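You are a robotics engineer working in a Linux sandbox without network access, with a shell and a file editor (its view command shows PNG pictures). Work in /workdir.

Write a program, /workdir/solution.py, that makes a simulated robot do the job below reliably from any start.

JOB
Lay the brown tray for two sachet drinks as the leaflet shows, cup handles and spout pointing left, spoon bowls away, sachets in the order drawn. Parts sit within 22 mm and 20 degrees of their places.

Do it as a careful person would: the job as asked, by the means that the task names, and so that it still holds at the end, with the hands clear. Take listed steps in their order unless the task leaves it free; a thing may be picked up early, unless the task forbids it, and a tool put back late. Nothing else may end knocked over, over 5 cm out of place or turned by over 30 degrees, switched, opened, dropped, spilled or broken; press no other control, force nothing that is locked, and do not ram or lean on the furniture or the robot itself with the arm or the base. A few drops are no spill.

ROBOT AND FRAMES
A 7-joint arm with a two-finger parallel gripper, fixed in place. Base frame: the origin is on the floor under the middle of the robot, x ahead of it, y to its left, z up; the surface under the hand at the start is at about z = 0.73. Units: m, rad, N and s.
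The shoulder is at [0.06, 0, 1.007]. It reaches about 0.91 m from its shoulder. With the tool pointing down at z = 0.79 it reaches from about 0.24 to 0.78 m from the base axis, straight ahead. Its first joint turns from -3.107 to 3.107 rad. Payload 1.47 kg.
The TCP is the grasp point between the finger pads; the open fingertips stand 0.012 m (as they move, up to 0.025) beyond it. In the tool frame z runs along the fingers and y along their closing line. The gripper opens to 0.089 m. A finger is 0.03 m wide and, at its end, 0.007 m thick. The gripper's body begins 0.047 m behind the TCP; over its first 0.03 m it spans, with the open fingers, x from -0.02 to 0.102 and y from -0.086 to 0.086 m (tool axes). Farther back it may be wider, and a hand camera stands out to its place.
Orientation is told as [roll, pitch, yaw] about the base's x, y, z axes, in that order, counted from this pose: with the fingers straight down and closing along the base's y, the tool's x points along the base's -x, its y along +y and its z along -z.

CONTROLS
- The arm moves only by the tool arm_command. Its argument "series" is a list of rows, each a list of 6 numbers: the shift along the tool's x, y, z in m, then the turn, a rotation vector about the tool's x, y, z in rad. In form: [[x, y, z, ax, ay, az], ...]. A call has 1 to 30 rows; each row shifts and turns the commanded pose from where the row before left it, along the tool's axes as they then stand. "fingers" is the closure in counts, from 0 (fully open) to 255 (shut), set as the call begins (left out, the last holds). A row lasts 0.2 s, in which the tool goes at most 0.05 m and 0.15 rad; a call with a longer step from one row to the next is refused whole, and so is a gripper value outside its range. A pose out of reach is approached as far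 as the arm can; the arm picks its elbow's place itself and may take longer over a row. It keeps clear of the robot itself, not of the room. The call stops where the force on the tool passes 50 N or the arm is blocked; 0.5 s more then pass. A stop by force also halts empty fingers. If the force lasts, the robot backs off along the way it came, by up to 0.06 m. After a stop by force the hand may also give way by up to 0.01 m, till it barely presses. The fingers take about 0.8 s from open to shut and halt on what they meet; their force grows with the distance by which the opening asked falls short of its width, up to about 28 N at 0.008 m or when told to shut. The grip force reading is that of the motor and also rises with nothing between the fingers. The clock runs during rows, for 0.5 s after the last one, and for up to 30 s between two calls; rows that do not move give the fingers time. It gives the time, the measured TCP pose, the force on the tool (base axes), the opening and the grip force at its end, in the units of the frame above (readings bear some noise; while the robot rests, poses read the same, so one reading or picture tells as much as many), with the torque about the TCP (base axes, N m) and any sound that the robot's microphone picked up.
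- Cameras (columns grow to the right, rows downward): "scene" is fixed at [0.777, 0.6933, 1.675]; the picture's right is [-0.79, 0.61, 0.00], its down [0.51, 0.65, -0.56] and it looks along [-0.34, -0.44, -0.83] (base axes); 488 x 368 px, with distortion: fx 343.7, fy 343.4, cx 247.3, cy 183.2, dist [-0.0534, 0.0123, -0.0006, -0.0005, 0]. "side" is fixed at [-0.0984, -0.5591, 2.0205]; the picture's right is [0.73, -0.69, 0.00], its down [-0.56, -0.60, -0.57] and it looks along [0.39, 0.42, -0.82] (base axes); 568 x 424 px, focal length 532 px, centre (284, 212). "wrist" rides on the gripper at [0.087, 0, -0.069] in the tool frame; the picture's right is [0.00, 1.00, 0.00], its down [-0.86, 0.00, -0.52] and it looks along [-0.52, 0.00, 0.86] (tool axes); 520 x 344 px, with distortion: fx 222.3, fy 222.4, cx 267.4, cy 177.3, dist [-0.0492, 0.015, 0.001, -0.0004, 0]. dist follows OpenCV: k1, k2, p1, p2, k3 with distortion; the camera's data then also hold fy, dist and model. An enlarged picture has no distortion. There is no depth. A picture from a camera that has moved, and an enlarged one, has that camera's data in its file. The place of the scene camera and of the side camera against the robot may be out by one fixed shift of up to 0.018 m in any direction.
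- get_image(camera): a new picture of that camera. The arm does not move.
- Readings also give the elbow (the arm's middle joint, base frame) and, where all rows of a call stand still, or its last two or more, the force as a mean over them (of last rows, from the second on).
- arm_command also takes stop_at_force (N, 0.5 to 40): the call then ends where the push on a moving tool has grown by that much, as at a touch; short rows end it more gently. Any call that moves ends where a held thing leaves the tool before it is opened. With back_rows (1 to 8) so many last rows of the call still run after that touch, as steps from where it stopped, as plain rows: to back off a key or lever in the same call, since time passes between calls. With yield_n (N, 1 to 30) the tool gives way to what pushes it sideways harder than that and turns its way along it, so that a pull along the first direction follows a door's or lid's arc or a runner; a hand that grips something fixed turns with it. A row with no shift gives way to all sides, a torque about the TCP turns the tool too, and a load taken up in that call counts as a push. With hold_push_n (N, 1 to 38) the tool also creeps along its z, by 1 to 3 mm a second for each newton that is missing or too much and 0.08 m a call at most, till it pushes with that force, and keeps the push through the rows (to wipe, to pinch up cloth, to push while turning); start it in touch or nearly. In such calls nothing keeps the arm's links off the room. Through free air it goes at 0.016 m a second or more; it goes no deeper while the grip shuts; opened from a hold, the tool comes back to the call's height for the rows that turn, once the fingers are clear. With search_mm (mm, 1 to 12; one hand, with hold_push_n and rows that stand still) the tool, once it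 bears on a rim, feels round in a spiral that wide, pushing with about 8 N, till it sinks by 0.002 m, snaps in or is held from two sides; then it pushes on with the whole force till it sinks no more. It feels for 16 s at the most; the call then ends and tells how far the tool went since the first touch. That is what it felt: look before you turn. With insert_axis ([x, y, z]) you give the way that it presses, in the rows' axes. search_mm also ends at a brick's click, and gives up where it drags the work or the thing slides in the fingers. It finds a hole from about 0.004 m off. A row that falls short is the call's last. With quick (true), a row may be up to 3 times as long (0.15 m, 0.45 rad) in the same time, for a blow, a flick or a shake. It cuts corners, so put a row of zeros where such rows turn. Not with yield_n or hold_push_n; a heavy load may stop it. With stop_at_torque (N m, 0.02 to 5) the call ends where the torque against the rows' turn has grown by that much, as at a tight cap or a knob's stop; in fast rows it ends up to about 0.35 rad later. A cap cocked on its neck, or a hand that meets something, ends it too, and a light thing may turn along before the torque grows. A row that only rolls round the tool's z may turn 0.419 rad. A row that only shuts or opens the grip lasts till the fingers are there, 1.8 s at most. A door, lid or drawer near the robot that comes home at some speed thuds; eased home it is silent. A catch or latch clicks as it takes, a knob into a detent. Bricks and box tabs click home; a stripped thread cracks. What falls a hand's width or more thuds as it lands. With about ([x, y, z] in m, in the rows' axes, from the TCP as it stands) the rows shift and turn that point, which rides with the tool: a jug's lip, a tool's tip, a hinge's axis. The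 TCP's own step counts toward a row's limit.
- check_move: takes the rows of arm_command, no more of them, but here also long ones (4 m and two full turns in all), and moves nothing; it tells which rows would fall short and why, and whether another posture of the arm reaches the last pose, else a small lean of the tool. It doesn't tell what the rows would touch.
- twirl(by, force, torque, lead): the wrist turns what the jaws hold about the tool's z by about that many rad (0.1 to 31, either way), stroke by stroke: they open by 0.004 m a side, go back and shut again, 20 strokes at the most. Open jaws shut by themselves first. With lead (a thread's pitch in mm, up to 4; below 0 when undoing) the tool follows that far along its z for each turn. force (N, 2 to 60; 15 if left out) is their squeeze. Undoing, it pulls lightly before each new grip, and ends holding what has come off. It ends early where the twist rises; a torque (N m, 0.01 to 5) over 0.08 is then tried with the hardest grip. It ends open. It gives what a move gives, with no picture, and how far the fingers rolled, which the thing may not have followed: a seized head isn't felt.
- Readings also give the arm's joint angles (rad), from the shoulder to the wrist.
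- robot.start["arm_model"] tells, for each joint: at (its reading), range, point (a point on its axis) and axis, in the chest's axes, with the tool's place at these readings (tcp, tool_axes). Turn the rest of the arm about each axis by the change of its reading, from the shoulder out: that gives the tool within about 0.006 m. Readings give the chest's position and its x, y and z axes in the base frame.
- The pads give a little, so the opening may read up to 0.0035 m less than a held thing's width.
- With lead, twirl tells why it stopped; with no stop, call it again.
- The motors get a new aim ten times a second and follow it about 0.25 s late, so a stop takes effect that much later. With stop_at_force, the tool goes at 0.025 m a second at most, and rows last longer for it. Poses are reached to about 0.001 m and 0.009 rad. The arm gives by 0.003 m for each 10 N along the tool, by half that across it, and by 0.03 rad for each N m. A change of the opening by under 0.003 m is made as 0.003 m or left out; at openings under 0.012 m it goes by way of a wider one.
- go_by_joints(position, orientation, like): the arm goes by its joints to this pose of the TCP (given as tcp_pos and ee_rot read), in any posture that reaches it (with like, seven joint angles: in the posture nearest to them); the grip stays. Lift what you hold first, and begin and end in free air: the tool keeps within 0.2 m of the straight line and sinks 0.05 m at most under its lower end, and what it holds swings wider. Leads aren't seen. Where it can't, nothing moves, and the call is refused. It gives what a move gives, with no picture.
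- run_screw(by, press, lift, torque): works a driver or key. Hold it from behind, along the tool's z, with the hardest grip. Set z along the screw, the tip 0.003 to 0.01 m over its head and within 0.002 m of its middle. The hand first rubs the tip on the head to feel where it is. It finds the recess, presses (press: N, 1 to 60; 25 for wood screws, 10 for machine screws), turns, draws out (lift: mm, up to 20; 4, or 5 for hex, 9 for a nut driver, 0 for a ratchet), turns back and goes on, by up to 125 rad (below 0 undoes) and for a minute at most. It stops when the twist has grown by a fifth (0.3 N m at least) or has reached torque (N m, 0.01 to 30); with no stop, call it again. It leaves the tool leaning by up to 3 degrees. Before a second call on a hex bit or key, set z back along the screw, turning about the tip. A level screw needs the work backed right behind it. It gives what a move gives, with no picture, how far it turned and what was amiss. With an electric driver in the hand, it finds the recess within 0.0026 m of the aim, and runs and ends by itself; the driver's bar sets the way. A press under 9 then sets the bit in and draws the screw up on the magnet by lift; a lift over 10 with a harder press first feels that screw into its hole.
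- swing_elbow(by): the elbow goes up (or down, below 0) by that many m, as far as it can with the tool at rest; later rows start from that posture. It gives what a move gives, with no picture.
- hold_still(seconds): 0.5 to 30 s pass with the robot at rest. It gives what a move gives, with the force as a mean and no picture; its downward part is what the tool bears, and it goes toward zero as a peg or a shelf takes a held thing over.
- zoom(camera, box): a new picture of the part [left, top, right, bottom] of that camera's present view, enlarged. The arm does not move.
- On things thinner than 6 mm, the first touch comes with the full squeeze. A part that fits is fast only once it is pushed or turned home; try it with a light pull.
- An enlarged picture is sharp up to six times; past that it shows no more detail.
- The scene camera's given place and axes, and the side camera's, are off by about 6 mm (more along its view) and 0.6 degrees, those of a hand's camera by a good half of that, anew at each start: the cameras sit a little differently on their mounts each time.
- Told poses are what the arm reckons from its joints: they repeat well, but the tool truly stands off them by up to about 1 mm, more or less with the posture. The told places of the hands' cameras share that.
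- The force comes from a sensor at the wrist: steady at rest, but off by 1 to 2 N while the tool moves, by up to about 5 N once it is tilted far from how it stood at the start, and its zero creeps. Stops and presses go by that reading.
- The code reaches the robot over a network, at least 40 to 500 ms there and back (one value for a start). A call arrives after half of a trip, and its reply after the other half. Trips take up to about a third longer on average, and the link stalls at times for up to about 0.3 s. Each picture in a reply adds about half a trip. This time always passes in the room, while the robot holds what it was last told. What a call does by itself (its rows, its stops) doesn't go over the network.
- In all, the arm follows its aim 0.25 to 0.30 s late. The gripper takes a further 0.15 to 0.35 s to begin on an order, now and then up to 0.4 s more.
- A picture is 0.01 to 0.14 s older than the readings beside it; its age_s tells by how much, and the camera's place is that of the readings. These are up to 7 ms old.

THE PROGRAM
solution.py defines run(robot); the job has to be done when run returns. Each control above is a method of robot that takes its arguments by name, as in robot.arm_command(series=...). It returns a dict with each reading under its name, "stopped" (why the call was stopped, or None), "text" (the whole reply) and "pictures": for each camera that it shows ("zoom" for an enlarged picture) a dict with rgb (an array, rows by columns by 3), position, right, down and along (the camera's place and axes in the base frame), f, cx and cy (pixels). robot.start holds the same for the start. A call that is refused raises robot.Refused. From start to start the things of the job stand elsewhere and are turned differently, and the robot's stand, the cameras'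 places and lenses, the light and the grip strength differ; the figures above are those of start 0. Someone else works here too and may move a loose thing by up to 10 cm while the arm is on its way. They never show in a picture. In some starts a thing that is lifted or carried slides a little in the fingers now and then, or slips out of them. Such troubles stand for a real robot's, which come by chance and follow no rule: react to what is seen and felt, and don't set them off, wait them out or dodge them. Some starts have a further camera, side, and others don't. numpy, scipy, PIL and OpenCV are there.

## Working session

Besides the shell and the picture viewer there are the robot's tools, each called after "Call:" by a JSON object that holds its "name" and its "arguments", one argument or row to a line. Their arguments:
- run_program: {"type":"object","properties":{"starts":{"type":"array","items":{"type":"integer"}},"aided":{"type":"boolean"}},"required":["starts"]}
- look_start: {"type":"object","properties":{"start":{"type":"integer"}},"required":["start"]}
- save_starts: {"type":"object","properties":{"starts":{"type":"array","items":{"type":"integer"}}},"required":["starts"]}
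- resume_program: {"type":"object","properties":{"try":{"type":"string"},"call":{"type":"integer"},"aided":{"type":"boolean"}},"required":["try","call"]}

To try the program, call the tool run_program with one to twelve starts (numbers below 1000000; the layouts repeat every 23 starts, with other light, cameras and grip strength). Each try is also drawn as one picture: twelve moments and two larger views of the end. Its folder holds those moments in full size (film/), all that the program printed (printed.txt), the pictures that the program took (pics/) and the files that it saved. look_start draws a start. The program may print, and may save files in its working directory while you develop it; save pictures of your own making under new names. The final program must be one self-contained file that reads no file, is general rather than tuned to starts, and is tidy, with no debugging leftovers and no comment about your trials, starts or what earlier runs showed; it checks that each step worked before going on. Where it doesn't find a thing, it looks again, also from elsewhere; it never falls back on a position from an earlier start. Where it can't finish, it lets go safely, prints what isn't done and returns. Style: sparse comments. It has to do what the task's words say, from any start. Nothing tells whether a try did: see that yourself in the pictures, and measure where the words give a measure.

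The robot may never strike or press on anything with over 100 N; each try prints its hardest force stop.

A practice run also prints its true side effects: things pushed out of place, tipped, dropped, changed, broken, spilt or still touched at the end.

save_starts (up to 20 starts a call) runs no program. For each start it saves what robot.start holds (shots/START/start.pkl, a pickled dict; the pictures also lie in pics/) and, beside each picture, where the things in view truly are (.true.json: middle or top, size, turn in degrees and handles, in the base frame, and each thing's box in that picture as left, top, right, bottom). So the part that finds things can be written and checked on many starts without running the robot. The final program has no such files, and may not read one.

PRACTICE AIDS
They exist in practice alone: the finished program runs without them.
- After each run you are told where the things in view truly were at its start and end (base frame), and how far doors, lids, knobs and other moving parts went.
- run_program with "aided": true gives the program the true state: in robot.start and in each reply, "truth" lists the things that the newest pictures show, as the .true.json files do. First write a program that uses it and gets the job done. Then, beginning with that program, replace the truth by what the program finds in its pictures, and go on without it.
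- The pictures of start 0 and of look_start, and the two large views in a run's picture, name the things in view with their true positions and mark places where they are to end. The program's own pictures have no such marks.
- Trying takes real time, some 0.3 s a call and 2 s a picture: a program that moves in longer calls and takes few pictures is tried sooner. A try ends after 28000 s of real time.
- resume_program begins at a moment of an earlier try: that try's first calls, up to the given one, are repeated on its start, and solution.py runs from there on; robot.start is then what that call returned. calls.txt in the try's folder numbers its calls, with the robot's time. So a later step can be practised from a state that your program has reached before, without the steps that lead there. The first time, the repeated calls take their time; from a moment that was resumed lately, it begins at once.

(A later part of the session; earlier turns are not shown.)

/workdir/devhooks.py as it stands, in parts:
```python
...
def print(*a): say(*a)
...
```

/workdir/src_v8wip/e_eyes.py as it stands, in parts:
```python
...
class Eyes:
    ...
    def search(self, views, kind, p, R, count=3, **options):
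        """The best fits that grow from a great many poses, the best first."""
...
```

```bash
cd /workdir && cat src/e_eyes.py src/f_plan.py
```

```text
# Seeing

class View:
    def __init__(self, picture):
        logs = np.log(cv2.GaussianBlur(picture['rgb'].astype(np.float32), (0, 0), 0.8) + 6)
        self.colours = logs @ np.float32([[0, 0, 1], [1, -1, -1], [0, 1, 0]])
        self.p, self.R = np.array(picture['position']), np.column_stack([picture[k] for k in ('right', 'down', 'along')])
        self.f, self.centre = picture['f'], np.array([picture['cx'], picture['cy']])


def grid(middle, reach, step):
    """Places on a level around a point."""
    x, y = np.meshgrid(*[np.arange(-r, r + step / 2, step) for r in np.broadcast_to(reach, 2)])
    return middle + np.column_stack([x.ravel(), y.ravel(), 0 * x.ravel()])


def poses(places, axes):
    """Every place with each of the axes."""
    return np.repeat(places, len(axes), axis=0), np.tile(np.float32(axes), (len(places), 1, 1))


class Eyes:
    """Fits the looks of things to pictures."""

    def __init__(self):
        self.mount = np.zeros(6)
        self.table = np.zeros(3, np.float32)
        self.dice = np.random.default_rng(0)

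    def project(self, view, points):
        p, R = view.p + view.R @ self.mount[:3], view.R @ turn(self.mount[3:])
        v = (points - p.astype(points.dtype)) @ R.astype(points.dtype)
        return v[..., :2] * (view.f / np.maximum(v[..., 2:], 0.01)) + view.centre.astype(points.dtype)

    def sample(self, view, points):
        """The colours at rows of points; not a number outside the picture."""
        pixels = self.project(view, np.float32(points))
        return cv2.remap(view.colours, np.float32(pixels), None, cv2.INTER_LINEAR, borderValue=(np.nan,) * 3) - self.table

    def score(self, views, kind, p, R, gap, every=1):
        """For many poses, from 0 to 1: how well the colours, and the steps `gap` to either side of the edges, fit."""
        if len(p) > 20000:
            return np.hstack([self.score(views, kind, *part, gap, every) for part in zip(*(np.array_split(a, 2) for a in (p, R)))])
        tests, spots = kind.edges[::every], kind.patches[::every]
        p, axes = np.float32(p)[:, None], np.float32(R).transpose(0, 2, 1)
        points, normals, inner = tests[:, :3] @ axes + p, tests[:, 3:6] @ axes, spots[:, :3] @ axes + p
        fits = []
        for view in views:
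            at = points
            if tests[:, 10].any():
                facing = ((np.float32(view.p) - points) * normals).sum(axis=-1) > 0
                at = points - (facing * tests[:, 10])[..., None] * axes[:, 2:]
            step = (self.sample(view, at - gap * normals) - self.sample(view, at + gap * normals)) * tests[:, 6:9]
            step = np.where(tests[:, 9] > 0, step.sum(axis=-1), norm(step))
            off = (self.sample(view, inner) - spots[:, 3:6]) / spots[:, 6:]
            fits.append(np.hstack([step / (1 + np.abs(step)), 1 / (1 + (off ** 2).sum(axis=-1) ** 2)]))
        fit = np.nansum(fits, axis=0) / np.maximum(1, np.isfinite(fits).sum(axis=0))
        return fit[:, :len(tests)].mean(axis=1) * (0.2 + 0.8 * fit[:, len(tests):].mean(axis=1))

    def refine(self, views, thing, loose=False):
        """Climbs to the best fit nearby; the thing slides on its level unless it is `loose`."""
        kind, p, R = thing.kind, thing.p, thing.R
        free = [1, 1, loose, loose, loose, kind.turns != ROUND or loose and R[2, 2] < 0.9]
        moves = np.array(list(itertools.product(*[(0, -1, 1) if f else (0,) for f in free])), float)
        gaps = np.array(kind.gaps)
        for gap, step in [*zip(gaps, gaps / 2), (gaps[-1], gaps[-1] / 5)]:
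            spins = turn(moves[:, 3:] * step / kind.radius)
            for _ in range(12):
                places = p + R @ kind.middle + step * moves[:, :3] - spins @ R @ kind.middle
                scores = self.score(views, kind, places, spins @ R, float(gap))
                best = scores.argmax()
                p, R = places[best], spins[best] @ R
                if best == 0:
                    break
        return Thing(kind, p, Rotation.from_matrix(R).as_matrix(), scores[best])

    def search(self, views, kind, p, R, count=3, **options):
        """The best fits that grow from a great many poses, the best first."""
        if len(p) > 600:
            keep = np.argsort(-self.score(views, kind, p, R, kind.gaps[0], every=3))[:np.clip(len(p) // 25, 600, 6000)]
            p, R = p[keep], R[keep]
        scores, found = self.score(views, kind, p, R, kind.gaps[0]), []
        while len(found) < count and np.isfinite(scores.max()):
            best = scores.argmax()
            axes = rz(around(48 if kind in (CUP, POT) else 1)) @ R[best]
            spun = self.score(views, kind, *poses(p[[best]], axes), 0.002)
            found.append(self.refine(views, Thing(kind, p[best], axes[spun.argmax()]), **options))
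            scores[(norm(p - p[best]) < 0.012) & (R[:, :, 2] @ R[best, :, 2] > 0.9)] = -np.inf
        return sorted(found, key=lambda thing: -thing.score)

    def roam(self, views, kind, point, reach, twins, n=100000):
        """The best fit in any attitude near a point: of random poses, the better ones are scattered ever more finely."""
        dice, rests = self.dice, turn(np.array(kind.rests, float))
        R = rz(dice.uniform(0, 2 * PI, n)) @ turn(dice.normal(0, 0.15, (n, 3))) @ dice.choice(rests, n)
        middles = np.r_[point[:2], TABLE + 0.06] + dice.uniform(-1, 1, (n, 3)) * [*np.broadcast_to(reach, 2), 0.06]
        for gap in np.geomspace(0.008, 0.002, 12):
            p = middles - R @ kind.middle
            scores = self.score(views, kind, p, R, float(gap), every=3 if gap > 0.005 else 1)
            scores -= sum(twin.covers(p) for twin in twins) + (p[:, 2] < TABLE - 0.01)
            best = np.repeat(np.argsort(-scores)[:1000], 12)
            middles = middles[best] + dice.normal(0, 0.5 * gap, (len(best), 3))
            R = turn(dice.normal(0, 0.5 * gap / kind.radius, (len(best), 3))) @ R[best]
        return self.refine(views, Thing(kind, middles[0] - R[0] @ kind.middle, R[0]), loose=True)

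    def calibrate(self, views, lid):
        """Finds how the camera truly sits on the hand: so that all views agree on where a lid is."""
        middle = lid.kind.middle
        for _ in range(2):
            fits = [self.search([v], lid.kind, *poses(grid(lid.p, 0.02, 0.002), [lid.R]), count=1)[0] for v in views]
            seen = [(v, self.project(v, fit.world(middle))) for v, fit in zip(views, fits) if fit.score > 0.35]

            def misses(x):
                self.mount, lid.p[:2] = x[:6], x[6:]
                errors = [(self.project(v, lid.world(middle)) - pixel) / v.f / 0.001 for v, pixel in seen]
                return np.r_[np.ravel(errors), x[:3] / 0.006, x[3:6] / 0.008]

            misses(least_squares(misses, np.r_[self.mount, lid.p[:2]], loss='soft_l1', x_scale=0.001).x)
        return len(seen) >= 5


# Choosing how to take a part and how to set it down

@dataclass
class Plan:
    grip: Grip
    posture: np.ndarray
    R: np.ndarray
    approach: np.ndarray
    pull: np.ndarray
    carry: tuple
    lower: tuple
    leave: np.ndarray


def ways_down(kind, grip, goal):
    """Ways to set a part down: the TCP's points and axes, the way out of the open fingers, and a cost."""
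    if kind is SPOON and not goal.fallen:
        return spoon_ways_down(grip, goal)
    shifts, tilts = np.zeros((1, 3)), np.eye(3)[None]
    if kind in SACHETS.values() and not goal.fallen:
        # One corner dips into the slot, finds its end, and the sachet then straightens up against it.
        tilts = turn(np.outer([0.28, 0.28, 0.28, 0, 0], Y))
        shifts = np.array([[26, 0, 34], [26, 0, 22], [32.5, 0, 22], [35.5, 0, 21], [34.3, 0, 0]]) / 1000 - tilts @ (0.0325 * X)
    return [(goal.p + (shifts + tilts @ grip.p) @ F.T, F @ tilts @ grip.R, F @ grip.back, 0.0)
            for F in goal.R @ rz(around(kind.turns))]


def spoon_ways_down(grip, goal):
    """The handle's end meets the tray first; the bowl then comes down on an arc, pivoting between the pads."""
    R = grip.R @ turn(-grip.skew * X)
    p, slope, ways = R @ (grip.p @ grip.R), np.arccos(-R[2, 2]), []
    end = goal.world([-SPOON_HANDLE, 0, 0]) * [1, 1, 0] + (TRAY_FLOOR + 0.005) * UP
    for tilt in np.radians([48, 40, 32, 24, 16]):
        if 0 <= slope - tilt < 1.12:
            F = goal.R @ turn((tilt - slope) * Y)
            rises = np.linspace(max(slope - tilt, 0.06), 0.06, 8)
            arc = end + SPOON_HANDLE * np.column_stack([np.cos(rises), 0 * rises, np.sin(rises)]) @ goal.R.T
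            ways.append((arc + F @ p, np.tile(F @ R, (8, 1, 1)), np.zeros(3), slope - tilt))
    return ways


def ways_up(part, p, R):
    """Poses over which the carrying can begin; the part may lean toward the robot as it rises, to stay in reach."""
    pivot = p - 0.09 * part.R[:, 0] if part.kind is SPOON else part.p
    return [(pivot + F @ (p - pivot), F @ R) for F in tip([0, 0.15, 0.3], azimuth(p))]


def make_plan(arm, part, goal, things, failed):
    """The cheapest way to take the part to its goal, if any; grips like those that have `failed` cost more."""
    kind = part.kind
    grips = toppled_pot_grips() if kind is POT and part.R[2, 2] < 0.5 else kind.grips
    if kind is SPOON or kind in SACHETS.values():
        grips = [grip.above(ground(part.p, things), part) for grip in grips]
    others = [t for t in things if t is not part]
    R = part.R @ np.array([g.R for g in grips])
    spots, backs = part.world([g.p for g in grips]), np.array([g.back for g in grips]) @ part.R.T
    hands = np.array([hand(g.opening) for g in grips])
    outside = spots + backs
    hover = outside + np.maximum(0.03, HOVER - outside[:, 2:]) * UP
    approaches = np.stack([hover, (hover + outside) / 2, outside + 0.015 * UP, outside, spots], axis=1)
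    costs, postures = arm.rate(approaches, R, hands, things, part)
    costs += [g.cost for g in grips] + 0.1 * np.abs(postures - arm.q).max(axis=1)
    for grip in failed:
        costs += [2 / (1 + 3 * np.linalg.norm(g.R - grip.R)) for g in grips]

    usable = [i for i in np.argsort(costs) if np.isfinite(costs[i])]
    for first in range(0, len(usable), 10):
        options = [(i, *way) for i in usable[first:first + 10] for way in ways_down(kind, grips[i], goal)]
        if not options:
            continue
        index, lowers, axes, outs, extra = map(np.array, zip(*options))
        leaves = (lowers[:, -1] + outs)[:, None] + np.outer([0.002, 0.03, 0.07], UP)
        paths = np.concatenate([leaves[:, ::-1], lowers[:, :1], lowers[:, -1:]], axis=1)
        total, down = arm.rate(paths, axes[:, -1], np.array([hand(grips[i].release) for i in index]), others)
        total += costs[index] + extra + 0.1 * np.abs(down - postures[index]).max(axis=1)
        for j in [j for j in np.argsort(total) if np.isfinite(total[j])][:6]:
            i = index[j]
            if clearance(posed(hand(grips[i].width), lowers[j], axes[j]), others).min() < 0:
                continue
            load = np.vstack([s.balls() for s in kind.solids])
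            load = np.vstack([load, load - [0, 0, kind.sag, 0]])
            load[:, :3] = (load[:, :3] - grips[i].p) @ grips[i].R
            load = np.vstack([hand(grips[i].width), load])
            out = part.R @ grips[i].pull
            pull = spots[i] + (out if unit(out + 1e-9)[2] > 0.7 else norm(out) * UP)
            for start in ways_up(part, pull, R[i]):
                carry = arm.carry_way(*start, lowers[j, 0], axes[j, 0], load, others)
                if carry:
                    return Plan(grips[i], postures[i], R[i], approaches[i], pull, carry, (lowers[j], axes[j]), leaves[j, 0])
    return None
```

```bash
cd /workdir && cat src/g_scene.py; cat devhooks.py mkr.py mkt.sh topple.py
```

```text
# Keeping track of the things

GLIMPSED, FOUND, SURE = 0.18, 0.28, 0.45
# The three sachets in the leaflet's picture of the finished tray, from the left, and the colours printed for the flavours
DRAWN_AT = np.array([[0, 144, 114.5], [0, 133.5, 111.5], [0, 123, 109]]) / 1000 @ turn(-LEAFLET_LEAN * Y)
PRINTED = {'orange': (-0.53, -0.13, 0.29), 'lemon': (-0.25, -0.4, 0.03), 'berry': (-0.84, 0.61, 0.21)}


class Scene:
    def __init__(self, robot, arm):
        self.robot, self.arm, self.eyes = robot, arm, Eyes()
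        self.lens = View(robot.start['pictures']['wrist'])
        self.eye, self.eye_axes = (self.lens.p - arm.p) @ arm.R, arm.R.T @ self.lens.R
        self.things = []

    def all(self, kind):
        return sorted((t for t in self.things if t.kind is kind), key=lambda t: -t.p[1])

    def riders(self, base):
        return [t for t in self.things if base.kind in t.kind.seats and base.covers(t.p) and t.p[2] > base.p[2] + 0.002]

    def snap(self, point, radius):
        """An enlarged picture around a point, from where the hand is."""
        v = ((point - self.arm.p) @ self.arm.R - self.eye) @ self.eye_axes
        scale, size = self.lens.f / max(v[2], 0.05), np.array(self.lens.colours.shape[1::-1])
        half = np.clip(1.1 * radius * scale / size[1], 0.085, 0.3) * size
        middle = np.clip(scale * v[:2] + self.lens.centre, half, size - half)
        reply = self.robot.zoom(camera='wrist', box=np.r_[middle - half, middle + half].astype(int).tolist())
        return View(reply['pictures']['zoom'])

    def aim(self, point, distance=0.3, slant=0.0, towards=(0.0,), sides=around(12)):
        """Brings the camera over a point, looking down or with a slant to one of some headings, as near as it can."""
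        ray = self.eye_axes @ unit(np.array([0, -0.35, 1]))
        leans = np.array([0, 0.15, 0.3, 0.45, 0.6, 0.75, -0.15, -0.3])
        wanted = np.array([tip(slant, way) @ tool(side, np.arccos(ray[2]), side) for way in towards for side in sides])
        R = (tip(leans, azimuth(point - self.arm.model.shoulder))[:, None] @ wanted).reshape(-1, 3, 3)
        for stretch in (1, 1.3, 0.8, 1.6):
            p = point - R @ (self.eye + stretch * distance * ray)
            cost, q = self.arm.rate(p[:, None], R, hand(self.arm.width) + [0, 0, 0, 0.02], self.things)
            cost += 6 * np.repeat(np.abs(leans), len(wanted)) + 0.2 * np.abs(q - self.arm.q).max(axis=1)
            if np.isfinite(cost.min()):
                return self.arm.travel(q[cost.argmin()], self.things)
        raise Trouble('no place to look from')

    def look(self, point, radius, *aiming, **options):
        self.aim(point, *aiming, **options)
        return self.snap(point, radius)

    def sweep(self, shift=0.0):
        """Views of the whole table, each with the point in its middle."""
        points = [np.array([0.54 + shift / 3, y + shift, TABLE]) for y in (0.56, 0.28, 0, -0.28, -0.56)]
        return [(self.look(point, 0.3, 0.58, sides=(PI / 2, -PI / 2)), point) for point in points]

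    def resting(self, thing, middle, reach):
        """The poses near a point in which a thing may rest: on the table, or on or in another thing."""
        kind, places = thing.kind, grid(np.r_[middle[:2], TABLE], reach, 1.15 * thing.kind.gaps[0])
        free = np.ones(len(places), bool)
        for other in sorted(self.things, key=lambda t: t.p[2]):
            if other.kind in kind.seats:
                places[other.covers(places), 2] = other.p[2] + kind.seats[other.kind]
            elif other is not thing and kind not in other.kind.seats:
                free &= ~other.covers(places)
        for tray in self.all(TRAY):
            free &= np.abs(places[:, 1] - tray.p[1]) < 0.7
        if kind is not SPOON:
            return poses(places[free], rz(np.array(kind.yaws)))
        lying = poses(places[free] + 0.01 * UP, rz(kind.yaws) @ turn(-0.055 * Y))
        yaws = np.tile(around(90), 3)
        bowls = self.all(BEAKER)[0].p + np.repeat([0.047, 0.052, 0.057], 90)[:, None] * heading(yaws) + 0.125 * UP
        return np.vstack([lying[0], bowls]), np.vstack([lying[1], np.float32(rz(yaws) @ turn(-0.96 * Y))])

    def search(self, views, thing, middle, reach):
        """Fits for a thing near a point, save those that are its twin."""
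        p, R = self.resting(thing, middle, reach)
        fits = self.eyes.search(views, thing.kind, p, R, loose=thing.kind is SPOON) if len(p) else []
        for guise in FALLEN.get(thing.kind, [thing.kind]) if thing.fallen else ():
            fits.append(self.eyes.roam(views, guise, middle, reach, self.twins(thing)))
            fits[-1].score -= 0.08 * (guise is thing.kind)
        return [fit for fit in fits if self.apart(fit, thing)]

    def twins(self, thing):
        return [twin for twin in self.all(thing.kind) if twin is not thing]

    def apart(self, fit, thing):
        return not any(twin.covers(fit.p) for twin in self.twins(thing))

    def candidates(self, sweep, thing):
        fits = [fit for view, point in sweep for fit in self.search([view], thing, point, (0.38, 0.2))]
        if thing.kind in (TRAY, LEAFLET):
            fits = [self.eyes.refine([view for view, _ in sweep], fit) for fit in fits]
        fits.sort(key=lambda fit: -fit.score)
        return [fit for i, fit in enumerate(fits) if all(norm(fit.p - better.p) > 0.05 for better in fits[:i])]

    def fit(self, views, thing, guess):
        """The pose that the views bear out best. A thing is taken to have stayed, and to stand level, unless they object."""
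        fits = [self.eyes.refine(views, guess, loose=thing.kind is SPOON)]
        fits[0].score *= self.apart(fits[0], thing)
        if thing.kind is not SPOON or fits[0].score < SURE:
            fits += self.search(views, thing, guess.p, 0.12)
        for fit in fits:
            fit.score += 0.05 * fit.near(guess, 0.012, 0.3)
        best = max(fits, key=lambda fit: fit.score)
        if thing.kind is SPOON:
            return self.face(views, best)
        if thing.kind.grips:
            tilted = self.eyes.refine(views, best, loose=True)
            tilted.score -= 0.05 if thing.kind in LIDS else 0.15
            if tilted.score > best.score and (tilted.R[2, 2] < np.cos(0.06) or tilted.p[2] > best.p[2] + 0.002):
                return tilted
        return best

    def face(self, views, spoon):
        """Turns a spoon's fit over if need be.

        Hollow side up, a leaning spoon's tip is darker than its neck, and a lying spoon's rim is well off the ground.
        """
        ends = spoon.world([[(x, y, 0) for y in (-0.003, 0, 0.003)] for x in (0.021, -0.021)])
        at_tip, at_neck = self.eyes.sample(views[0], ends)[..., 0].mean(axis=1)
        hollow_up = at_tip < at_neck if spoon.R[2, 0] > 0.5 else spoon.p[2] > ground(spoon.p, self.things) + 0.0055
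        if hollow_up == (spoon.R[2, 2] > 0):
            return spoon
        return self.eyes.refine(views, Thing(SPOON, spoon.p, spoon.R @ turn(PI * X)), loose=True)

    def settle(self, thing, fit):
        """Takes on a new pose; what stands on the thing or in it goes along."""
        change = rz(thing.offset(fit)[1])
        for rider in self.riders(thing):
            rider.p, rider.R = fit.p + change @ (rider.p - thing.p), change @ rider.R
        thing.p, thing.R, thing.score = fit.p, fit.R, fit.score

    def examine(self, thing, guess):
        """The best fit from two sides, near where a thing may be."""
        kind = thing.kind
        radius, distance = (0.26, 0.55) if kind is TRAY else (0.11, 0.3)
        slants = (0.35, 0.7) if kind in SACHETS.values() else (0, 0.3 if kind is TRAY else 0.55)
        for _ in range(3):
            point = guess.world(kind.middle)
            facing = azimuth(point) if len(kind.yaws) == 1 else guess.yaw + PI / 2 * (kind in (RACK, HOLDER))
            views = [self.look(point, radius, distance, slant, facing + np.array([PI, -PI]) / 2) for slant in slants]
            fit = self.fit(views, thing, guess)
            if fit.score < GLIMPSED or fit.near(guess, 0.05, 0.6):
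                break
            guess = fit
        if self.riders(thing) and fit.near(thing, 0.012, 0.3):
            fit.score += FOUND - GLIMPSED
        return fit

    def inspect(self, thing):
        """Brings a thing's pose up to date. Where it is gone it may have fallen, and the whole table is searched for it."""
        best, least = self.examine(thing, thing), SURE if thing.kind in LIDS else FOUND
        if best.score < (SURE if thing.fallen else least):
            thing.score, thing.fallen = 0.0, bool(thing.kind.grips)
            afar = (guess for shift in (0.1, -0.1) for guess in self.candidates(self.sweep(shift), thing)[:3])
            for guess in itertools.chain([thing], afar):
                best = max(best, self.examine(thing, guess), key=lambda fit: fit.score)
                if best.score > SURE:
                    break
        if best.score < least:
            raise Trouble(f'the {thing.kind.name} is nowhere to be seen')
        if not (thing.kind is TRAY and best.near(thing, 0.005, 0.02)):
            self.settle(thing, best)

    def still_there(self, part):
        """A last look with the fingers round the part. Spoons, sachets and toppled things show too little from there."""
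        if part.kind is SPOON or part.kind in SACHETS.values() or part.R[2, 2] < 0.5:
            return True
        view = self.snap(part.world(part.kind.middle), 0.08)
        best = self.eyes.search([view], part.kind, *poses(grid(part.p, 0.036, 0.003), [part.R]))[0]
        return best.score > 0.2 and norm(best.p - part.p) < 0.005

    def survey(self, shift):
        """Finds every thing from afar, sets the camera's place right, then looks at each thing from near by."""
        sweep = self.sweep(shift)
        self.things, self.eyes = [], Eyes()
        bare = np.vstack([grid([0.55, y, TABLE], (0.25, 0.12), 0.01) for y in (-0.38, 0.38)])
        self.eyes.table = np.nanmedian(np.hstack([self.eyes.sample(view, bare[None]) for view, _ in sweep])[0], axis=0)
        for kind in (TRAY, LEAFLET, CUP, CUP, SAUCER, SAUCER, POT_LID, BOWL_LID, POT, RACK, BEAKER, BOWL, HOLDER):
            fits = self.candidates(sweep, Thing(kind, np.zeros(3), np.eye(3)))
            if not fits or kind in (TRAY, LEAFLET) and fits[0].score < GLIMPSED:
                raise Trouble(f'the {kind.name} is nowhere to be seen')
            self.things.append(fits[0])
        (lid,), (beaker,), (holder,) = map(self.all, (BOWL_LID, BEAKER, HOLDER))
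        self.calibrate(lid)
        for thing in self.things[:2]:
            self.settle(thing, self.eyes.refine([view for view, _ in sweep], thing))
        for thing in self.things[2:]:
            self.inspect(thing)
        for kind, base in [(SPOON, beaker), (SPOON, beaker), *((kind, holder) for kind in SACHETS.values())]:
            self.things.append(Thing(kind, base.p + (0.1 if kind is SPOON else 0.004) * UP, base.R))
            self.inspect(self.things[-1])

    def calibrate(self, lid):
        for _ in range(3):
            self.inspect(lid)
            lid.p[2], lid.R = TABLE, np.eye(3)
            point, views = lid.world(lid.kind.middle), []
            outward = azimuth(point)
            for side, aside, distance, slant in ((0, 0, 0.45, 0), (0, 0, 0.28, 0.6), (0, 0, 0.28, -0.6), (0, 0.09, 0.25, 0),
                                                 (0, -0.09, 0.25, 0), (2.1, 0.09, 0.25, 0), (2.1, -0.09, 0.25, 0),
                                                 (-2.1, 0.09, 0.25, 0), (-2.1, -0.09, 0.25, 0)):
                with suppress(Trouble):
                    self.aim(point + aside * heading(outward + side + PI / 2), distance, slant, [outward + PI / 2], [outward + side])
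                    views.append(self.snap(point, 0.05))
            if self.eyes.calibrate(views, lid):
                return
        raise Trouble('the camera could not be calibrated')

    def read_leaflet(self):
        """The flavours in the order drawn, from the left."""
        leaflet = self.all(LEAFLET)[0]
        shifts = grid(np.zeros(3), 0.012, 0.001)[:, ::-1] @ turn(-LEAFLET_LEAN * Y)
        spots, orders = leaflet.world(DRAWN_AT + shifts[:, None]), list(itertools.permutations(PRINTED))
        for slant, aside in ((0.5, 0), (0.7, 0.4), (0.7, -0.4), (0.3, 0)):
            view = self.look(leaflet.world(DRAWN_AT[1]), 0.05, slant=slant, towards=[leaflet.yaw + aside])
            colours = self.eyes.sample(view, spots)
            misfits = [np.nanmin(norm((colours - [PRINTED[f] for f in order]) * [0.2, 1, 2]).sum(axis=1)) for order in orders]
            best, second = np.argsort(misfits)[:2]
            if misfits[best] < 0.75 * misfits[second]:
                return orders[best]
        raise Trouble('the leaflet could not be read')


import pickle, time
np.set_printoptions(precision=1, suppress=True, linewidth=170)
LOG, SHOTS, DEV = [], [], dict(t=0, truth=[], tag='', calls=0)
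def log(*a): LOG.append('%4.0f #%d ' % (DEV['t'], DEV['calls']) + ' '.join(map(str, a)))
def say(*a): log(*a); _print(*a)
_print = print
def print(*a): say(*a)
class Spy:
    def __init__(s, r):
        s.r = r; s.start = dict(r.start); s.Refused = r.Refused
        if 'wrist' not in s.start.get('pictures', {}): s.start['pictures'] = r.get_image(camera='wrist')['pictures']
    def __getattr__(s, name):
        def call(**k):
            try: o = getattr(s.r, name)(**k)
            except s.Refused as e: say('   REFUSED', name, str(e)[:200]); raise
            DEV['t'] = o.get('t', DEV['t']); DEV['calls'] += 1
            if name == 'zoom':
                pic = dict(o['pictures']['zoom']); pic['jpg'] = cv2.imencode('.jpg', pic.pop('rgb')[..., ::-1], [1, 97, cv2.IMWRITE_JPEG_SAMPLING_FACTOR, cv2.IMWRITE_JPEG_SAMPLING_FACTOR_444])[1]
                DEV['truth'] = [x for x in (from_truth(t) for t in o.get('truth', []) if 'centre' in t) if x]
                a = DEV['job'].arm
                SHOTS.append(dict(tag=DEV['tag'], pic=pic, truth=o.get('truth', []), p=a.p, R=a.R, call=DEV['calls']))
            if o.get('sound'): say('   sound', DEV['tag'], o['sound'])
            if o.get('stopped'): log('      stopped', o['stopped'][:90], 'w %.1f' % (o['width'] * 1e3))
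            return o
        return call
def err(f):
    ts = [t for t in DEV['truth'] if t.kind is f.kind]
    if not ts: return 0, ''
    t = min(ts, key=lambda t: norm(t.p - f.p)); a = 0 if f.kind.turns == ROUND else np.degrees(wrap(f.yaw - t.yaw, 2 * PI / f.kind.turns))
    return max(norm(f.p - t.p) * 1e3 / (2 if f.kind is SPOON else 1), abs(a) / 2), 'err %s yaw %.0f truetilt %s' % ((f.p - t.p) * 1e3, a, t.tilt)
_fit = Scene.fit
def fit(self, views, thing, guess):
    t0 = time.process_time(); f = _fit(self, views, thing, guess); e, txt = err(f)
    SHOTS[-1]['fit'] = dict(kind=thing.kind.name, guess=(guess.p, guess.R), fit=(f.p, f.R, f.score), things=[(t.kind.name, t.p, t.R) for t in self.things], me=self.things.index(thing), mount=self.eyes.mount.copy(), table=self.eyes.table)
    (say if f.score < 0.2 or (e > 6 and len(SHOTS) > 8 and not thing.fallen) else log)('  fit[%d]' % (len(SHOTS) - 1), thing.kind.name, '%.2f' % f.score, 'at', f.p * 1e3, 'moved', (f.p - guess.p) * 1e3, 'yaw %.0f tilt %.0f' % (np.degrees(f.yaw), np.degrees(np.arccos(min(1, f.R[2, 2])))), txt, 'cpu %.1f' % (time.process_time() - t0))
    return f
Scene.fit = fit
_cal = Eyes.calibrate
def cal(self, views, lid):
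    ok = _cal(self, views, lid); log('calib', ok, len(views), self.mount * 1e3, err(lid)[1]); return ok
Eyes.calibrate = cal
_sweep = Scene.sweep
def sweep(self, shift=0.0):
    (say if shift else log)('SWEEP', shift, DEV['tag']); return _sweep(self, shift)
Scene.sweep = sweep
_lay = Job.lay
def lay(self, step):
    DEV['tag'] = step.name; log('LAY', step.name); _lay(self, step); g = self.goal(step)
    (log if self.sits(step) else say)('   stop' if step.part.fallen else '   end', step.name, (step.part.p - g.p) * 1e3, 'yaw %.0f tilt %.0f' % (np.degrees(wrap(step.part.yaw - g.yaw)), np.degrees(np.arccos(min(1, step.part.R[2, 2])))), self.sits(step))
Job.lay = lay
_plan = make_plan
def make_plan(arm, part, goal, things, failed):
    DEV.setdefault('plans', []).append(dict(q=arm.q, things=[(t.kind.name, t.p, t.R) for t in things], me=things.index(part), goal=(goal.p, goal.R), call=DEV['calls']))
    t0 = time.process_time(); p = _plan(arm, part, goal, things, failed)
    if not p: log('   no plan', goal.p * 1e3, 'cpu %.1f' % (time.process_time() - t0)); return p
    log('   plan[%d] tilt %.0f open %.0f cost %.1f skew %s h %.2f cpu %.1f' % (len(DEV['plans']) - 1, np.degrees(np.arccos(min(1, -p.R[2, 2]))), p.grip.opening * 1e3, p.grip.cost, p.grip.skew, p.carry[0][0, 2], time.process_time() - t0)); DEV['plan'] = p
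    return p
_grip = Arm.grip
def grip(self, width):
    before = self.width; w = _grip(self, width)
    if width == 0: log('   shut %.1f' % (w * 1e3))
    elif 'plan' in DEV and norm(self.p - DEV['plan'].lower[0][-1]) < 0.04: log('   set', (self.p - DEV['plan'].lower[0][-1]) * 1e3, 'w %.1f' % (before * 1e3))
    return w
Arm.grip = grip
_init = Job.__init__
def init(self, robot): _init(self, robot); DEV['job'] = self
Job.__init__ = init
_run = run
def run(robot):
    t0 = time.time()
    try: _run(Spy(robot))
    finally:
        say('t %.0f calls %d pics %d cpu %.0f real %.0f' % (DEV['t'], DEV['calls'], len(SHOTS), time.process_time(), time.time() - t0))
        open('log.txt', 'w').write('\n'.join(LOG) + '\n'); st = {k: v for k, v in robot.start.items() if k != 'pictures'}
        pickle.dump(dict(shots=SHOTS, plans=DEV.get('plans'), start=st), open('shots.pkl', 'wb'))
"""usage: mkr.py RUN SHOT [PLAN]: dev build that resumes with the scene as it was at that fit; with PLAN, the part is already gripped"""
import sys,os,pickle,base64,numpy as np
os.system('sh mk.sh dev')
D=pickle.load(open(f'runs/{sys.argv[1]}/shots.pkl','rb')); f=D['shots'][int(sys.argv[2])]['fit']
things=list(f['things']); things[f['me']]=(f['kind'],*f['fit'][:2])
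blob=dict(start=D['start'],things=things,first=D['plans'][0]['things'],mount=f['mount'],table=f['table'],plan=D['plans'][int(sys.argv[3])] if sys.argv[3:] else None)
open('solution.py','a').write(f'''
import base64
BLOB = pickle.loads(base64.b64decode({base64.b64encode(pickle.dumps(blob))!r}))
KINDS = {{k.name: k for k in (TRAY, LEAFLET, BEAKER, HOLDER, SPOON, SAUCER, CUP, POT, POT_LID, BOWL, BOWL_LID, RACK, *SACHETS.values())}}
_spy = Spy.__init__
def spy(s, r):
    _spy(s, r)
    for k in ('arm_model', 'chest position'): s.start[k] = BLOB['start'][k]
Spy.__init__ = spy
def prepare(self):
    sc = self.scene; sc.things = [Thing(KINDS[n], p, R, 1.0) for n, p, R in BLOB['first']]
    sc.eyes.mount, sc.eyes.table = BLOB['mount'], BLOB['table']; sc.read_leaflet = lambda: ('orange', 'lemon', 'berry')
    self.steps = self.list_steps(); self.spots = [t.p + 0.005 * UP * (t.kind is TRAY) for t in sc.things if t.kind in (TRAY, SAUCER, CUP)]
    for t, (n, p, R) in zip(sc.things, BLOB['things']): t.p, t.R = p, R
    if pl := BLOB['plan']:
        part = sc.things[pl['me']]; goal = Thing(part.kind, *pl['goal']); q = self.arm.q; self.arm.q = pl['q']
        plan = make_plan(self.arm, part, goal, sc.things, []); self.arm.q = q
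        self.arm.trail = [(p, plan.R) for p in (plan.approach[0], *plan.approach[2:])]
        try: self.bring(part, plan, goal); sc.inspect(part)
        except Trouble as e: say('resumed:', e)
Job.prepare = prepare
''')
# usage: sh mkt.sh ROUNDS FULL
sh mk.sh dev >/dev/null; echo "ROUNDS, FULL = $1, $2" >> solution.py; cat topple.py >> solution.py; python3 -m py_compile solution.py


# dev only: topples the pot, so that the recovery can be practised
TOP = dict(rng=None, left=ROUNDS, round=0)
def topple(job, step):
    rng, arm, sc, part = TOP['rng'], job.arm, job.scene, step.part
    sc.inspect(part); tray = sc.all(TRAY)[0]; others = [t for t in sc.things if t is not part]
    for _ in range(300):
        p = np.array([rng.uniform(0.55, 0.72), tray.p[1] + rng.uniform(0.15, 0.45), 0]); p[2] = ground(p, sc.things)
        b = np.array([[*(p + 0.06 * UP), 0.05]])
        if clearance(b[None], [t for t in others if t.kind is not TRAY])[0] < 0.0: continue
        g = Thing(POT, p + 0.015 * UP, rz(rng.uniform(0, 2 * PI)))
        if plan := make_plan(arm, part, g, sc.things, []): break
    job.take(part, plan, False)
    points, axes = plan.carry
    arm.move([plan.pull, points[0]], [plan.R, axes[0]], step=0.015); arm.move(points[1:], axes[1:])
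    arm.feel([plan.lower[0][-1] + 0.01 * UP], plan.lower[1][-1:])
    options = [arm.R @ turn(a * Y) for a in rng.permutation([0.85, -0.85])]
    ok = [arm.model.inverse(arm.p[None], R[None])[1][0] and clearance(posed(hand(OPEN), arm.p[None], R[None]), others)[0] > 0 for R in options]
    arm.feel([arm.p], [options[int(np.argmax(ok))]], force=10)
    arm.grip(OPEN)
    arm.width = 0.0
    try: job.lost(part, plan)
    except Trouble: pass
    guess = part.p; sc.look(guess, 0.25, 0.4)
    ts = [t for t in SHOTS[-1]['truth'] if t['name'] == 'hot water pot']
    say('TOPPLE[%d]' % (len(SHOTS) - 1), ts and (np.array(ts[0]['centre']) * 1e3, ts[0].get('tilt'), ts[0].get('yaw')))
    TOP['round'] += 1
def finish(self):
    TOP['rng'] = np.random.default_rng(int(np.asarray(self.robot.start['pictures']['wrist']['rgb'], dtype=np.int64).sum()))
    pot = next(s for s in self.steps if s.name == 'pot'); self.steps = [s for s in self.steps[:6] if s is pot or FULL]
    for step in self.steps[:-1]:
        for _ in range(4):
            with suppress(Trouble):
                if not self.sits(step): self.lay(step)
    for _ in range(ROUNDS):
        DEV['tag'] = 'pot'
        for _ in range(3):
            with suppress(Trouble): topple(self, pot); break
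        pot.troubles, pot.failures = 0, []
        for i in range(7):
            try: self.lay(pot)
            except Trouble as e:
                pot.troubles += 1; say('  pot:', e)
                if 'nowhere' in str(e) or 'no way' in str(e): break
            if self.sits(pot): break
        say('RESULT', self.sits(pot), i + 1)
        if not self.sits(pot): break
Job.finish = finish
def err(f):
    ts = [t for t in SHOTS[-1]['truth'] if t['name'] == 'hot water pot' and 'centre' in t]
    if f.kind.name != 'pot' or not ts: return 0, ''
    return 0, 'err %s truetilt %s yaw %s' % ((f.world([-0.0043, 0, 0.046]) - ts[0]['centre']) * 1e3, ts[0].get('tilt'), ts[0].get('yaw'))
_say = say
def say(*a): (log if str(a[0]).startswith(('  fit', 'SWEEP', '   sound')) else _say)(*a)
```

```bash
cd /workdir && ls runs | tail -30; ls runs/054_start809; cat runs/054_start809/printed.txt | tail -20; tail -120 runs/054_start809/calls.txt | cut -c1-170 | head -80
```

```text
050_start716
050_start717
050_start718
050_start719
050_start720
050_start721
050_start722
050_start723
051_start718
052_start718
053_start718
054_start800
054_start801
054_start802
054_start803
054_start804
054_start805
054_start806
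054_start807
054_start808
054_start809
054_start810
054_start811
055_start305
055_start802
055_start807
056_start305
056_start802
056_start807
056_start808
calls.txt
film
film.png
pics
printed.txt
solution.py
rack: the fingers met something
The tray is laid.
422 718.6 s go_by_joints
423 722.6 s arm_command
424 724.3 s arm_command
425 726.6 s arm_command
426 731.3 s arm_command
427 733.9 s arm_command
428 740.2 s arm_command
429 742.0 s arm_command
430 743.6 s arm_command
431 745.0 s arm_command
432 746.5 s go_by_joints
433 746.6 s zoom
434 748.1 s go_by_joints
435 748.2 s zoom
436 750.2 s go_by_joints
437 750.3 s zoom
438 752.6 s go_by_joints
439 752.7 s zoom
440 755.0 s go_by_joints
441 755.1 s zoom
442 757.9 s go_by_joints
443 758.0 s zoom
444 760.0 s arm_command
445 762.0 s go_by_joints
446 766.1 s arm_command
447 767.7 s arm_command
448 769.8 s arm_command
449 774.4 s arm_command
450 776.3 s arm_command
451 782.7 s arm_command
452 784.2 s arm_command
453 785.8 s arm_command
454 787.2 s arm_command
455 788.6 s go_by_joints
456 788.7 s zoom
457 790.0 s go_by_joints
458 790.1 s zoom
459 792.1 s go_by_joints
460 792.2 s zoom
461 794.5 s go_by_joints
462 794.6 s zoom
463 797.6 s go_by_joints
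464 797.7 s zoom
465 799.5 s go_by_joints
466 799.6 s zoom
467 801.6 s arm_command
468 803.9 s go_by_joints
469 807.9 s arm_command
470 809.4 s arm_command
471 811.4 s arm_command
472 816.1 s arm_command
473 817.9 s arm_command
474 824.4 s arm_command
475 825.8 s arm_command
476 827.4 s arm_command
477 828.9 s arm_command
478 830.2 s go_by_joints
479 830.3 s zoom
480 831.6 s go_by_joints
481 831.8 s zoom
482 833.9 s go_by_joints
483 834.0 s zoom
484 836.2 s go_by_joints
485 836.3 s zoom
486 838.6 s go_by_joints
487 838.7 s zoom
488 840.4 s go_by_joints
489 840.5 s zoom
490 843.8 s go_by_joints
491 843.9 s zoom
492 845.6 s go_by_joints
493 845.7 s zoom
494 847.9 s go_by_joints
495 848.0 s zoom
496 850.5 s go_by_joints
497 850.6 s zoom
498 852.3 s go_by_joints
499 852.4 s zoom
500 854.0 s go_by_joints
501 854.1 s zoom
```

```bash
cd /workdir && for f in runs/*/log.txt; do awk -v f=$f '/LAY /{cur=$4" "$5} /   set /{ if (cur ~ /lid/) print f, cur, $0}' $f; done | awk '{print}' | python3 -c "
import sys,re
for l in sys.stdin:
    m=re.search(r'set \[(.*?)\]',l)
    v=[float(x) for x in m.group(1).split()]
    if v[2]>1.3: print(l.strip())
"
```

```text
runs/021_start303/log.txt sugar lid  632 #358    set [0.1 0.1 4.8] w 14.8
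runs/021_start303/log.txt pot lid  673 #382    set [ 0.5 -0.1  1.9] w 14.8
runs/038_start609/log.txt sugar lid  620 #381    set [-0.2 -0.3  4. ] w 14.8
runs/040_start619/log.txt pot lid  866 #448    set [-0.4 -0.5  4.2] w 14.8
runs/040_start633/log.txt pot lid  613 #389    set [1.3 0.6 3.3] w 14.8
runs/041_start0/log.txt pot lid  657 #407    set [0.7 0.2 3.4] w 14.8
runs/041_start15/log.txt pot lid  825 #392    set [0.3 0.1 6.5] w 14.7
runs/042_start443/log.txt pot lid  884 #492    set [0.1 0.3 7.2] w 14.7
runs/043_start701/log.txt pot lid  762 #389    set [0.1 0.2 7.2] w 14.7
runs/043_start705/log.txt pot lid  801 #410    set [ 0.7 -0.6  4.2] w 14.8
runs/047_start711/log.txt sugar lid 1028 #112    set [0.5 0.1 3.4] w 14.9
runs/050_start714/log.txt pot lid  787 #422    set [0.6 0.9 2. ] w 14.8
```

```bash
cd /workdir && for r in 041_start15 042_start443 043_start701 043_start705 040_start619 038_start609; do echo == $r; grep -n -A14 "LAY .* lid" runs/$r/log.txt | grep -E "LAY .* lid|fit.*(pot|sugar)|set|stopped|end|plan" | cut -c1-170; done
```

```text
== 041_start15
98: 737 #350 LAY sugar lid
99- 743 #354   fit[121] sugar bowl 0.37 at [ 567.5 -180.3  735. ] moved [0.7 0.5 0. ] yaw 0 tilt 0  cpu 0.2
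100- 749 #358   fit[123] sugar lid 0.70 at [ 423.8 -542.   730. ] moved [-0.1  0.   0. ] yaw 0 tilt 0  cpu 0.2
101- 749 #358    plan[9] tilt 0 open 36 cost 0.0 skew 0.0 h 0.86 cpu 0.5
103- 777 #368    set [-0.3  0.   0.4] w 14.7
104- 785 #374   fit[126] sugar lid 0.52 at [ 568.1 -180.1  784. ] moved [0.6 0.2 0. ] yaw 0 tilt 0  cpu 0.1
105- 785 #374    end sugar lid [0.6 0.2 0. ] yaw 0 tilt 0 True
106: 785 #374 LAY pot lid
107- 790 #378   fit[128] pot 0.47 at [562.4 -52.3 735. ] moved [-0.4  0.3  0. ] yaw 87 tilt 0  cpu 0.4
108- 796 #382   fit[130] pot lid 0.70 at [458.9 584.  730. ] moved [0.1 0.2 0. ] yaw 0 tilt 0  cpu 0.1
109- 796 #382    plan[10] tilt 12 open 36 cost 0.2 skew 0.0 h 0.90 cpu 0.5
111- 823 #391       stopped stopped in row 4: the force on the tool changed by as much as was asked; the commanded pos w 14.7
112- 825 #392    set [0.3 0.1 6.5] w 14.7
113- 833 #398   fit[133] pot lid 0.54 at [563.3 -52.8 821. ] moved [ 0.9 -0.5  0. ] yaw 0 tilt 0  cpu 0.1
114- 833 #398    end pot lid [ 0.9 -0.5  0. ] yaw 0 tilt 0 True
118- 846 #406    plan[11] tilt 0 open 22 cost 0.0 skew 0.0 h 0.92 cpu 2.6
120- 881 #415    set [-0.5 -0.2  0.5] w 6.4
== 042_start443
107: 664 #375 LAY sugar lid
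108- 668 #379   fit[131] sugar bowl 0.40 at [516.7 -78.2 735. ] moved [ 0.6 -0.3  0. ] yaw 0 tilt 0 err [ 0.7 -0.2  0. ] yaw 0 truetilt 0 cpu 0.2
109- 673 #383   fit[133] sugar lid 0.70 at [ 292.9 -416.1  730. ] moved [0. 0. 0.] yaw 0 tilt 0 err [-0.1 -1.1  0. ] yaw 0 truetilt 0 cpu 0.2
110- 673 #383    plan[10] tilt 0 open 36 cost 0.0 skew 0.0 h 0.86 cpu 0.5
113: 702 #397 LAY sugar lid
114- 707 #401   fit[137] sugar bowl 0.39 at [516.8 -78.3 735. ] moved [ 0.1 -0.1  0. ] yaw 0 tilt 0 err [ 0.8 -0.3  0. ] yaw 0 truetilt 0 cpu 0.2
115- 712 #405   fit[139] sugar lid 0.66 at [ 304.2 -399.6  730. ] moved [-21.9 -34.2   0. ] yaw 0 tilt 0 err [ 0.2 -0.6  0. ] yaw 0 truetilt 0 cpu 3.1
116- 712 #405    plan[11] tilt 0 open 36 cost 0.0 skew 0.0 h 0.86 cpu 0.3
118: 729 #410 LAY sugar lid
119- 733 #414   fit[142] sugar bowl 0.40 at [516.7 -78.2 735. ] moved [-0.1  0.1  0. ] yaw 0 tilt 0 err [ 0.7 -0.2  0. ] yaw 0 truetilt 0 cpu 0.2
120- 738 #418   fit[144] sugar lid 0.70 at [ 304.2 -399.4  730. ] moved [-0.   0.2  0. ] yaw 0 tilt 0 err [ 0.2 -0.4  0. ] yaw 0 truetilt 0 cpu 3.9
121- 738 #418    plan[12] tilt 0 open 36 cost 0.0 skew 0.0 h 0.86 cpu 0.6
123- 767 #427    set [-0.6  0.2  0.8] w 14.7
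124- 773 #433   fit[146] sugar lid 0.60 at [517.  -78.1 784. ] moved [0.3 0.1 0. ] yaw 0 tilt 0 err [ 1.  -0.1  0. ] yaw 0 truetilt 0 cpu 0.1
125- 773 #433    end sugar lid [0.3 0.1 0. ] yaw 0 tilt 0 True
126: 773 #433 LAY pot lid
127- 778 #437   fit[148] pot 0.60 at [509.8  47.9 735. ] moved [ 0.3 -0.8  0. ] yaw 90 tilt 0 err [ 0.8 -2.4  0. ] yaw 0 truetilt 0 cpu 0.3
128- 783 #441   fit[150] pot lid 0.72 at [309.7 568.7 730. ] moved [-0.1 -0.2  0. ] yaw 0 tilt 0 err [ 0.7 -0.3  0. ] yaw 0 truetilt 0 cpu 0.1
129- 783 #441    plan[13] tilt 0 open 36 cost 0.0 skew 0.0 h 0.90 cpu 0.4
132: 814 #455 LAY pot lid
133- 818 #459   fit[154] pot 0.60 at [510.2  48.1 735. ] moved [0.3 0.2 0. ] yaw 90 tilt 0 err [ 1.2 -2.2  0. ] yaw 0 truetilt 0 cpu 0.4
134- 823 #463   fit[156] pot lid 0.69 at [385.6 385.4 730. ] moved [-14.1  51.1   0. ] yaw 0 tilt 0 err [ 0.6 -0.6  0. ] yaw 0 truetilt 0 cpu 2.8
135- 829 #467   fit[158] pot lid 0.73 at [385.6 385.3 730. ] moved [ 0.  -0.1  0. ] yaw 0 tilt 0 err [ 0.6 -0.7  0. ] yaw 0 truetilt 0 cpu 2.6
136- 829 #467    plan[14] tilt 0 open 36 cost 0.0 skew 0.0 h 0.90 cpu 0.4
138- 844 #473       stopped stopped in row 5: the held thing left the tool; the commanded pose is now the measured one w 0.0
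140: 848 #475 LAY pot lid
141- 852 #479   fit[161] pot 0.60 at [510.   48.1 735. ] moved [-0.2 -0.   0. ] yaw 90 tilt 0 err [ 1.  -2.2  0. ] yaw 0 truetilt 0 cpu 0.3
142- 857 #483   fit[163] pot lid 0.72 at [385.7 384.2 730. ] moved [ 0.3 -1.2  0. ] yaw 0 tilt 0 err [ 0.7 -0.8  0. ] yaw 0 truetilt 0 cpu 2.5
143- 857 #483    plan[15] tilt 0 open 36 cost 0.0 skew 0.0 h 0.90 cpu 0.4
145- 883 #491       stopped stopped in row 4: the force on the tool changed by as much as was asked; the commanded pos w 14.7
146- 884 #492    set [0.1 0.3 7.2] w 14.7
147- 890 #498   fit[165] pot lid 0.66 at [511.8  48.2 821. ] moved [1.8 0.1 0. ] yaw 0 tilt 0 err [ 0.8 -0.8  0. ] yaw 0 truetilt 0 cpu 0.1
148- 890 #498    end pot lid [1.8 0.1 0. ] yaw 0 tilt 0 True
154- 917 #522   fit[177] sugar bowl 0.26 at [517.5 -78.5 735. ] moved [ 0.8 -0.3  0. ] yaw 0 tilt 0 err [ 1.5 -0.5  0. ] yaw 0 truetilt 0 cpu 0.2
== 043_start701
98: 681 #347 LAY sugar lid
99- 686 #351   fit[121] sugar bowl 0.47 at [ 565.5 -230.   735. ] moved [0.2 0.2 0. ] yaw -0 tilt 0  cpu 0.2
100- 691 #355   fit[123] sugar lid 0.70 at [ 325.8 -561.1  730. ] moved [0.2 0.  0. ] yaw 0 tilt 0  cpu 0.2
101- 691 #355    plan[9] tilt 0 open 36 cost 0.0 skew 0.0 h 0.86 cpu 0.6
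103- 718 #365    set [-0.1 -0.4  0.3] w 14.7
104- 725 #371   fit[126] sugar lid 0.59 at [ 565.2 -231.   784. ] moved [-0.3 -1.   0. ] yaw 0 tilt 0  cpu 0.2
105- 725 #371    end sugar lid [-0.3 -1.   0. ] yaw 0 tilt 0 True
106: 725 #371 LAY pot lid
107- 730 #375   fit[128] pot 0.49 at [ 558.6 -101.9  735. ] moved [ 0.5 -0.   0. ] yaw 89 tilt 0  cpu 0.4
108- 736 #379   fit[130] pot lid 0.69 at [384.7 493.3 730. ] moved [-0.3  0.   0. ] yaw 0 tilt 0  cpu 0.1
109- 736 #379    plan[10] tilt 12 open 36 cost 0.2 skew 0.0 h 0.90 cpu 0.4
111- 761 #388       stopped stopped in row 5: the force on the tool changed by as much as was asked; the commanded pos w 14.7
112- 762 #389    set [0.1 0.2 7.2] w 14.7
113- 769 #395   fit[133] pot lid 0.58 at [ 558.1 -101.6  821. ] moved [-0.5  0.3  0. ] yaw -0 tilt 0  cpu 0.2
114- 769 #395    end pot lid [-0.5  0.3  0. ] yaw 0 tilt 0 True
118- 781 #403    plan[11] tilt 12 open 22 cost 0.2 skew 0.0 h 0.92 cpu 3.4
120- 812 #411       stopped stopped in row 28: the force on the tool changed by as much as was asked; the commanded po w 6.4
== 043_start705
103: 714 #368 LAY sugar lid
104- 721 #372   fit[128] sugar bowl 0.41 at [ 566.3 -180.5  735. ] moved [0.3 0.7 0. ] yaw -0 tilt 0  cpu 0.2
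105- 728 #376   fit[130] sugar lid 0.72 at [ 422.9 -542.1  730. ] moved [-0.2  0.1  0. ] yaw 0 tilt 0  cpu 0.2
106- 728 #376    plan[10] tilt 0 open 36 cost 0.0 skew 0.0 h 0.86 cpu 0.6
108- 754 #386    set [ 0.2 -0.5  0.1] w 14.8
109- 761 #392   fit[133] sugar lid 0.59 at [ 567.5 -180.8  784. ] moved [ 1.1 -0.3  0. ] yaw -0 tilt 0  cpu 0.1
110- 761 #392    end sugar lid [ 1.1 -0.3  0. ] yaw 0 tilt 0 True
111: 761 #392 LAY pot lid
112- 766 #396   fit[135] pot 0.47 at [561.6 -51.2 735. ] moved [-0.6  0.3  0. ] yaw 87 tilt 0  cpu 0.3
113- 773 #400   fit[137] pot lid 0.73 at [459.5 583.9 730. ] moved [-0.2  0.5  0. ] yaw 0 tilt 0  cpu 0.1
114- 773 #400    plan[11] tilt 12 open 36 cost 0.2 skew 0.0 h 0.90 cpu 0.5
116- 799 #409       stopped stopped in row 5: the force on the tool changed by as much as was asked; the commanded pos w 14.8
117- 801 #410    set [ 0.7 -0.6  4.2] w 14.8
118- 808 #416   fit[140] pot lid 0.63 at [562.7 -51.  821. ] moved [1.1 0.2 0. ] yaw 0 tilt 0  cpu 0.2
119- 808 #416    end pot lid [1.1 0.2 0. ] yaw 0 tilt 0 True
123- 821 #424    plan[12] tilt 0 open 22 cost 0.0 skew 0.0 h 0.92 cpu 2.8
125- 854 #433    set [-0.7  0.1  0.3] w 6.4
== 040_start619
118: 783 #406 LAY sugar lid
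119- 788 #410   fit[140] sugar bowl 0.49 at [ 566.9 -232.4  735. ] moved [0.2 0.3 0. ] yaw 0 tilt 0  cpu 0.1
120- 794 #414   fit[142] sugar lid 0.70 at [ 330.4 -580.9  730. ] moved [-0.  -0.1  0. ] yaw 0 tilt 0  cpu 0.2
121- 794 #414    plan[12] tilt 0 open 36 cost 0.0 skew 0.0 h 0.86 cpu 0.5
123- 821 #424    set [ 0.5  0.3 -0.3] w 14.8
124- 828 #430   fit[145] sugar lid 0.59 at [ 567.8 -231.7  784. ] moved [0.9 0.7 0. ] yaw 0 tilt 0  cpu 0.1
125- 828 #430    end sugar lid [0.9 0.7 0. ] yaw 0 tilt 0 True
126: 828 #430 LAY pot lid
127- 832 #434   fit[147] pot 0.48 at [ 559.7 -104.2  735. ] moved [ 0.4 -0.2  0. ] yaw 90 tilt 0  cpu 0.3
128- 838 #438   fit[149] pot lid 0.67 at [392.9 449.8 730. ] moved [ 0.1 -0.1  0. ] yaw 0 tilt 0  cpu 0.1
129- 838 #438    plan[13] tilt 0 open 36 cost 0.0 skew 0.0 h 0.90 cpu 0.5
131- 864 #447       stopped stopped in row 5: the force on the tool changed by as much as was asked; the commanded pos w 14.8
132- 866 #448    set [-0.4 -0.5  4.2] w 14.8
133- 873 #454   fit[152] pot lid 0.59 at [ 560.9 -103.2  821. ] moved [1.3 1.  0. ] yaw 0 tilt 0  cpu 0.1
134- 873 #454    end pot lid [1.3 1.  0. ] yaw 0 tilt 0 True
138- 884 #462    plan[14] tilt 12 open 22 cost 0.2 skew 0.0 h 0.92 cpu 3.0
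140- 915 #470       stopped stopped in row 28: the force on the tool changed by as much as was asked; the commanded po w 6.5
== 038_start609
103: 588 #363 LAY sugar lid
104- 592 #367   fit[128] sugar bowl 0.48 at [ 564.4 -229.9  735. ] moved [0.1 0.4 0. ] yaw 0 tilt 0  cpu 0.1
105- 596 #371   fit[130] sugar lid 0.70 at [ 325.7 -560.8  730. ] moved [-0.3  0.4  0. ] yaw 0 tilt 0  cpu 0.1
106- 596 #371    plan[10] tilt 0 open 36 cost 0.0 skew 0.0 h 0.86 cpu 0.3
108- 618 #380       stopped stopped in row 5: the force on the tool changed by as much as was asked; the commanded pos w 14.8
109- 620 #381    set [-0.2 -0.3  4. ] w 14.8
110- 625 #387   fit[133] sugar lid 0.57 at [ 564.  -229.9  784. ] moved [-0.4  0.   0. ] yaw 0 tilt 0  cpu 0.1
111- 625 #387    end sugar lid [-0.4  0.   0. ] yaw 0 tilt 0 True
112: 625 #387 LAY pot lid
113- 628 #391   fit[135] pot 0.47 at [ 556.2 -101.7  735. ] moved [-0.1 -0.4  0. ] yaw 90 tilt 0  cpu 0.3
114- 632 #395   fit[137] pot lid 0.68 at [383.6 493.5 730. ] moved [-0.8 -0.2  0. ] yaw 0 tilt 0  cpu 0.1
115- 632 #395    plan[11] tilt 12 open 36 cost 0.2 skew 0.0 h 0.90 cpu 0.4
117- 655 #405    set [-0.4 -0.2 -0.5] w 14.8
118- 661 #411   fit[140] pot lid 0.56 at [ 556.6 -101.4  821. ] moved [0.3 0.3 0. ] yaw 0 tilt 0  cpu 0.1
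119- 661 #411    end pot lid [0.3 0.3 0. ] yaw -0 tilt 0 True
123- 670 #419    plan[12] tilt 12 open 22 cost 0.2 skew 0.0 h 0.92 cpu 3.3
125- 700 #428    set [ 0.5 -0.1 -0.4] w 6.4
```

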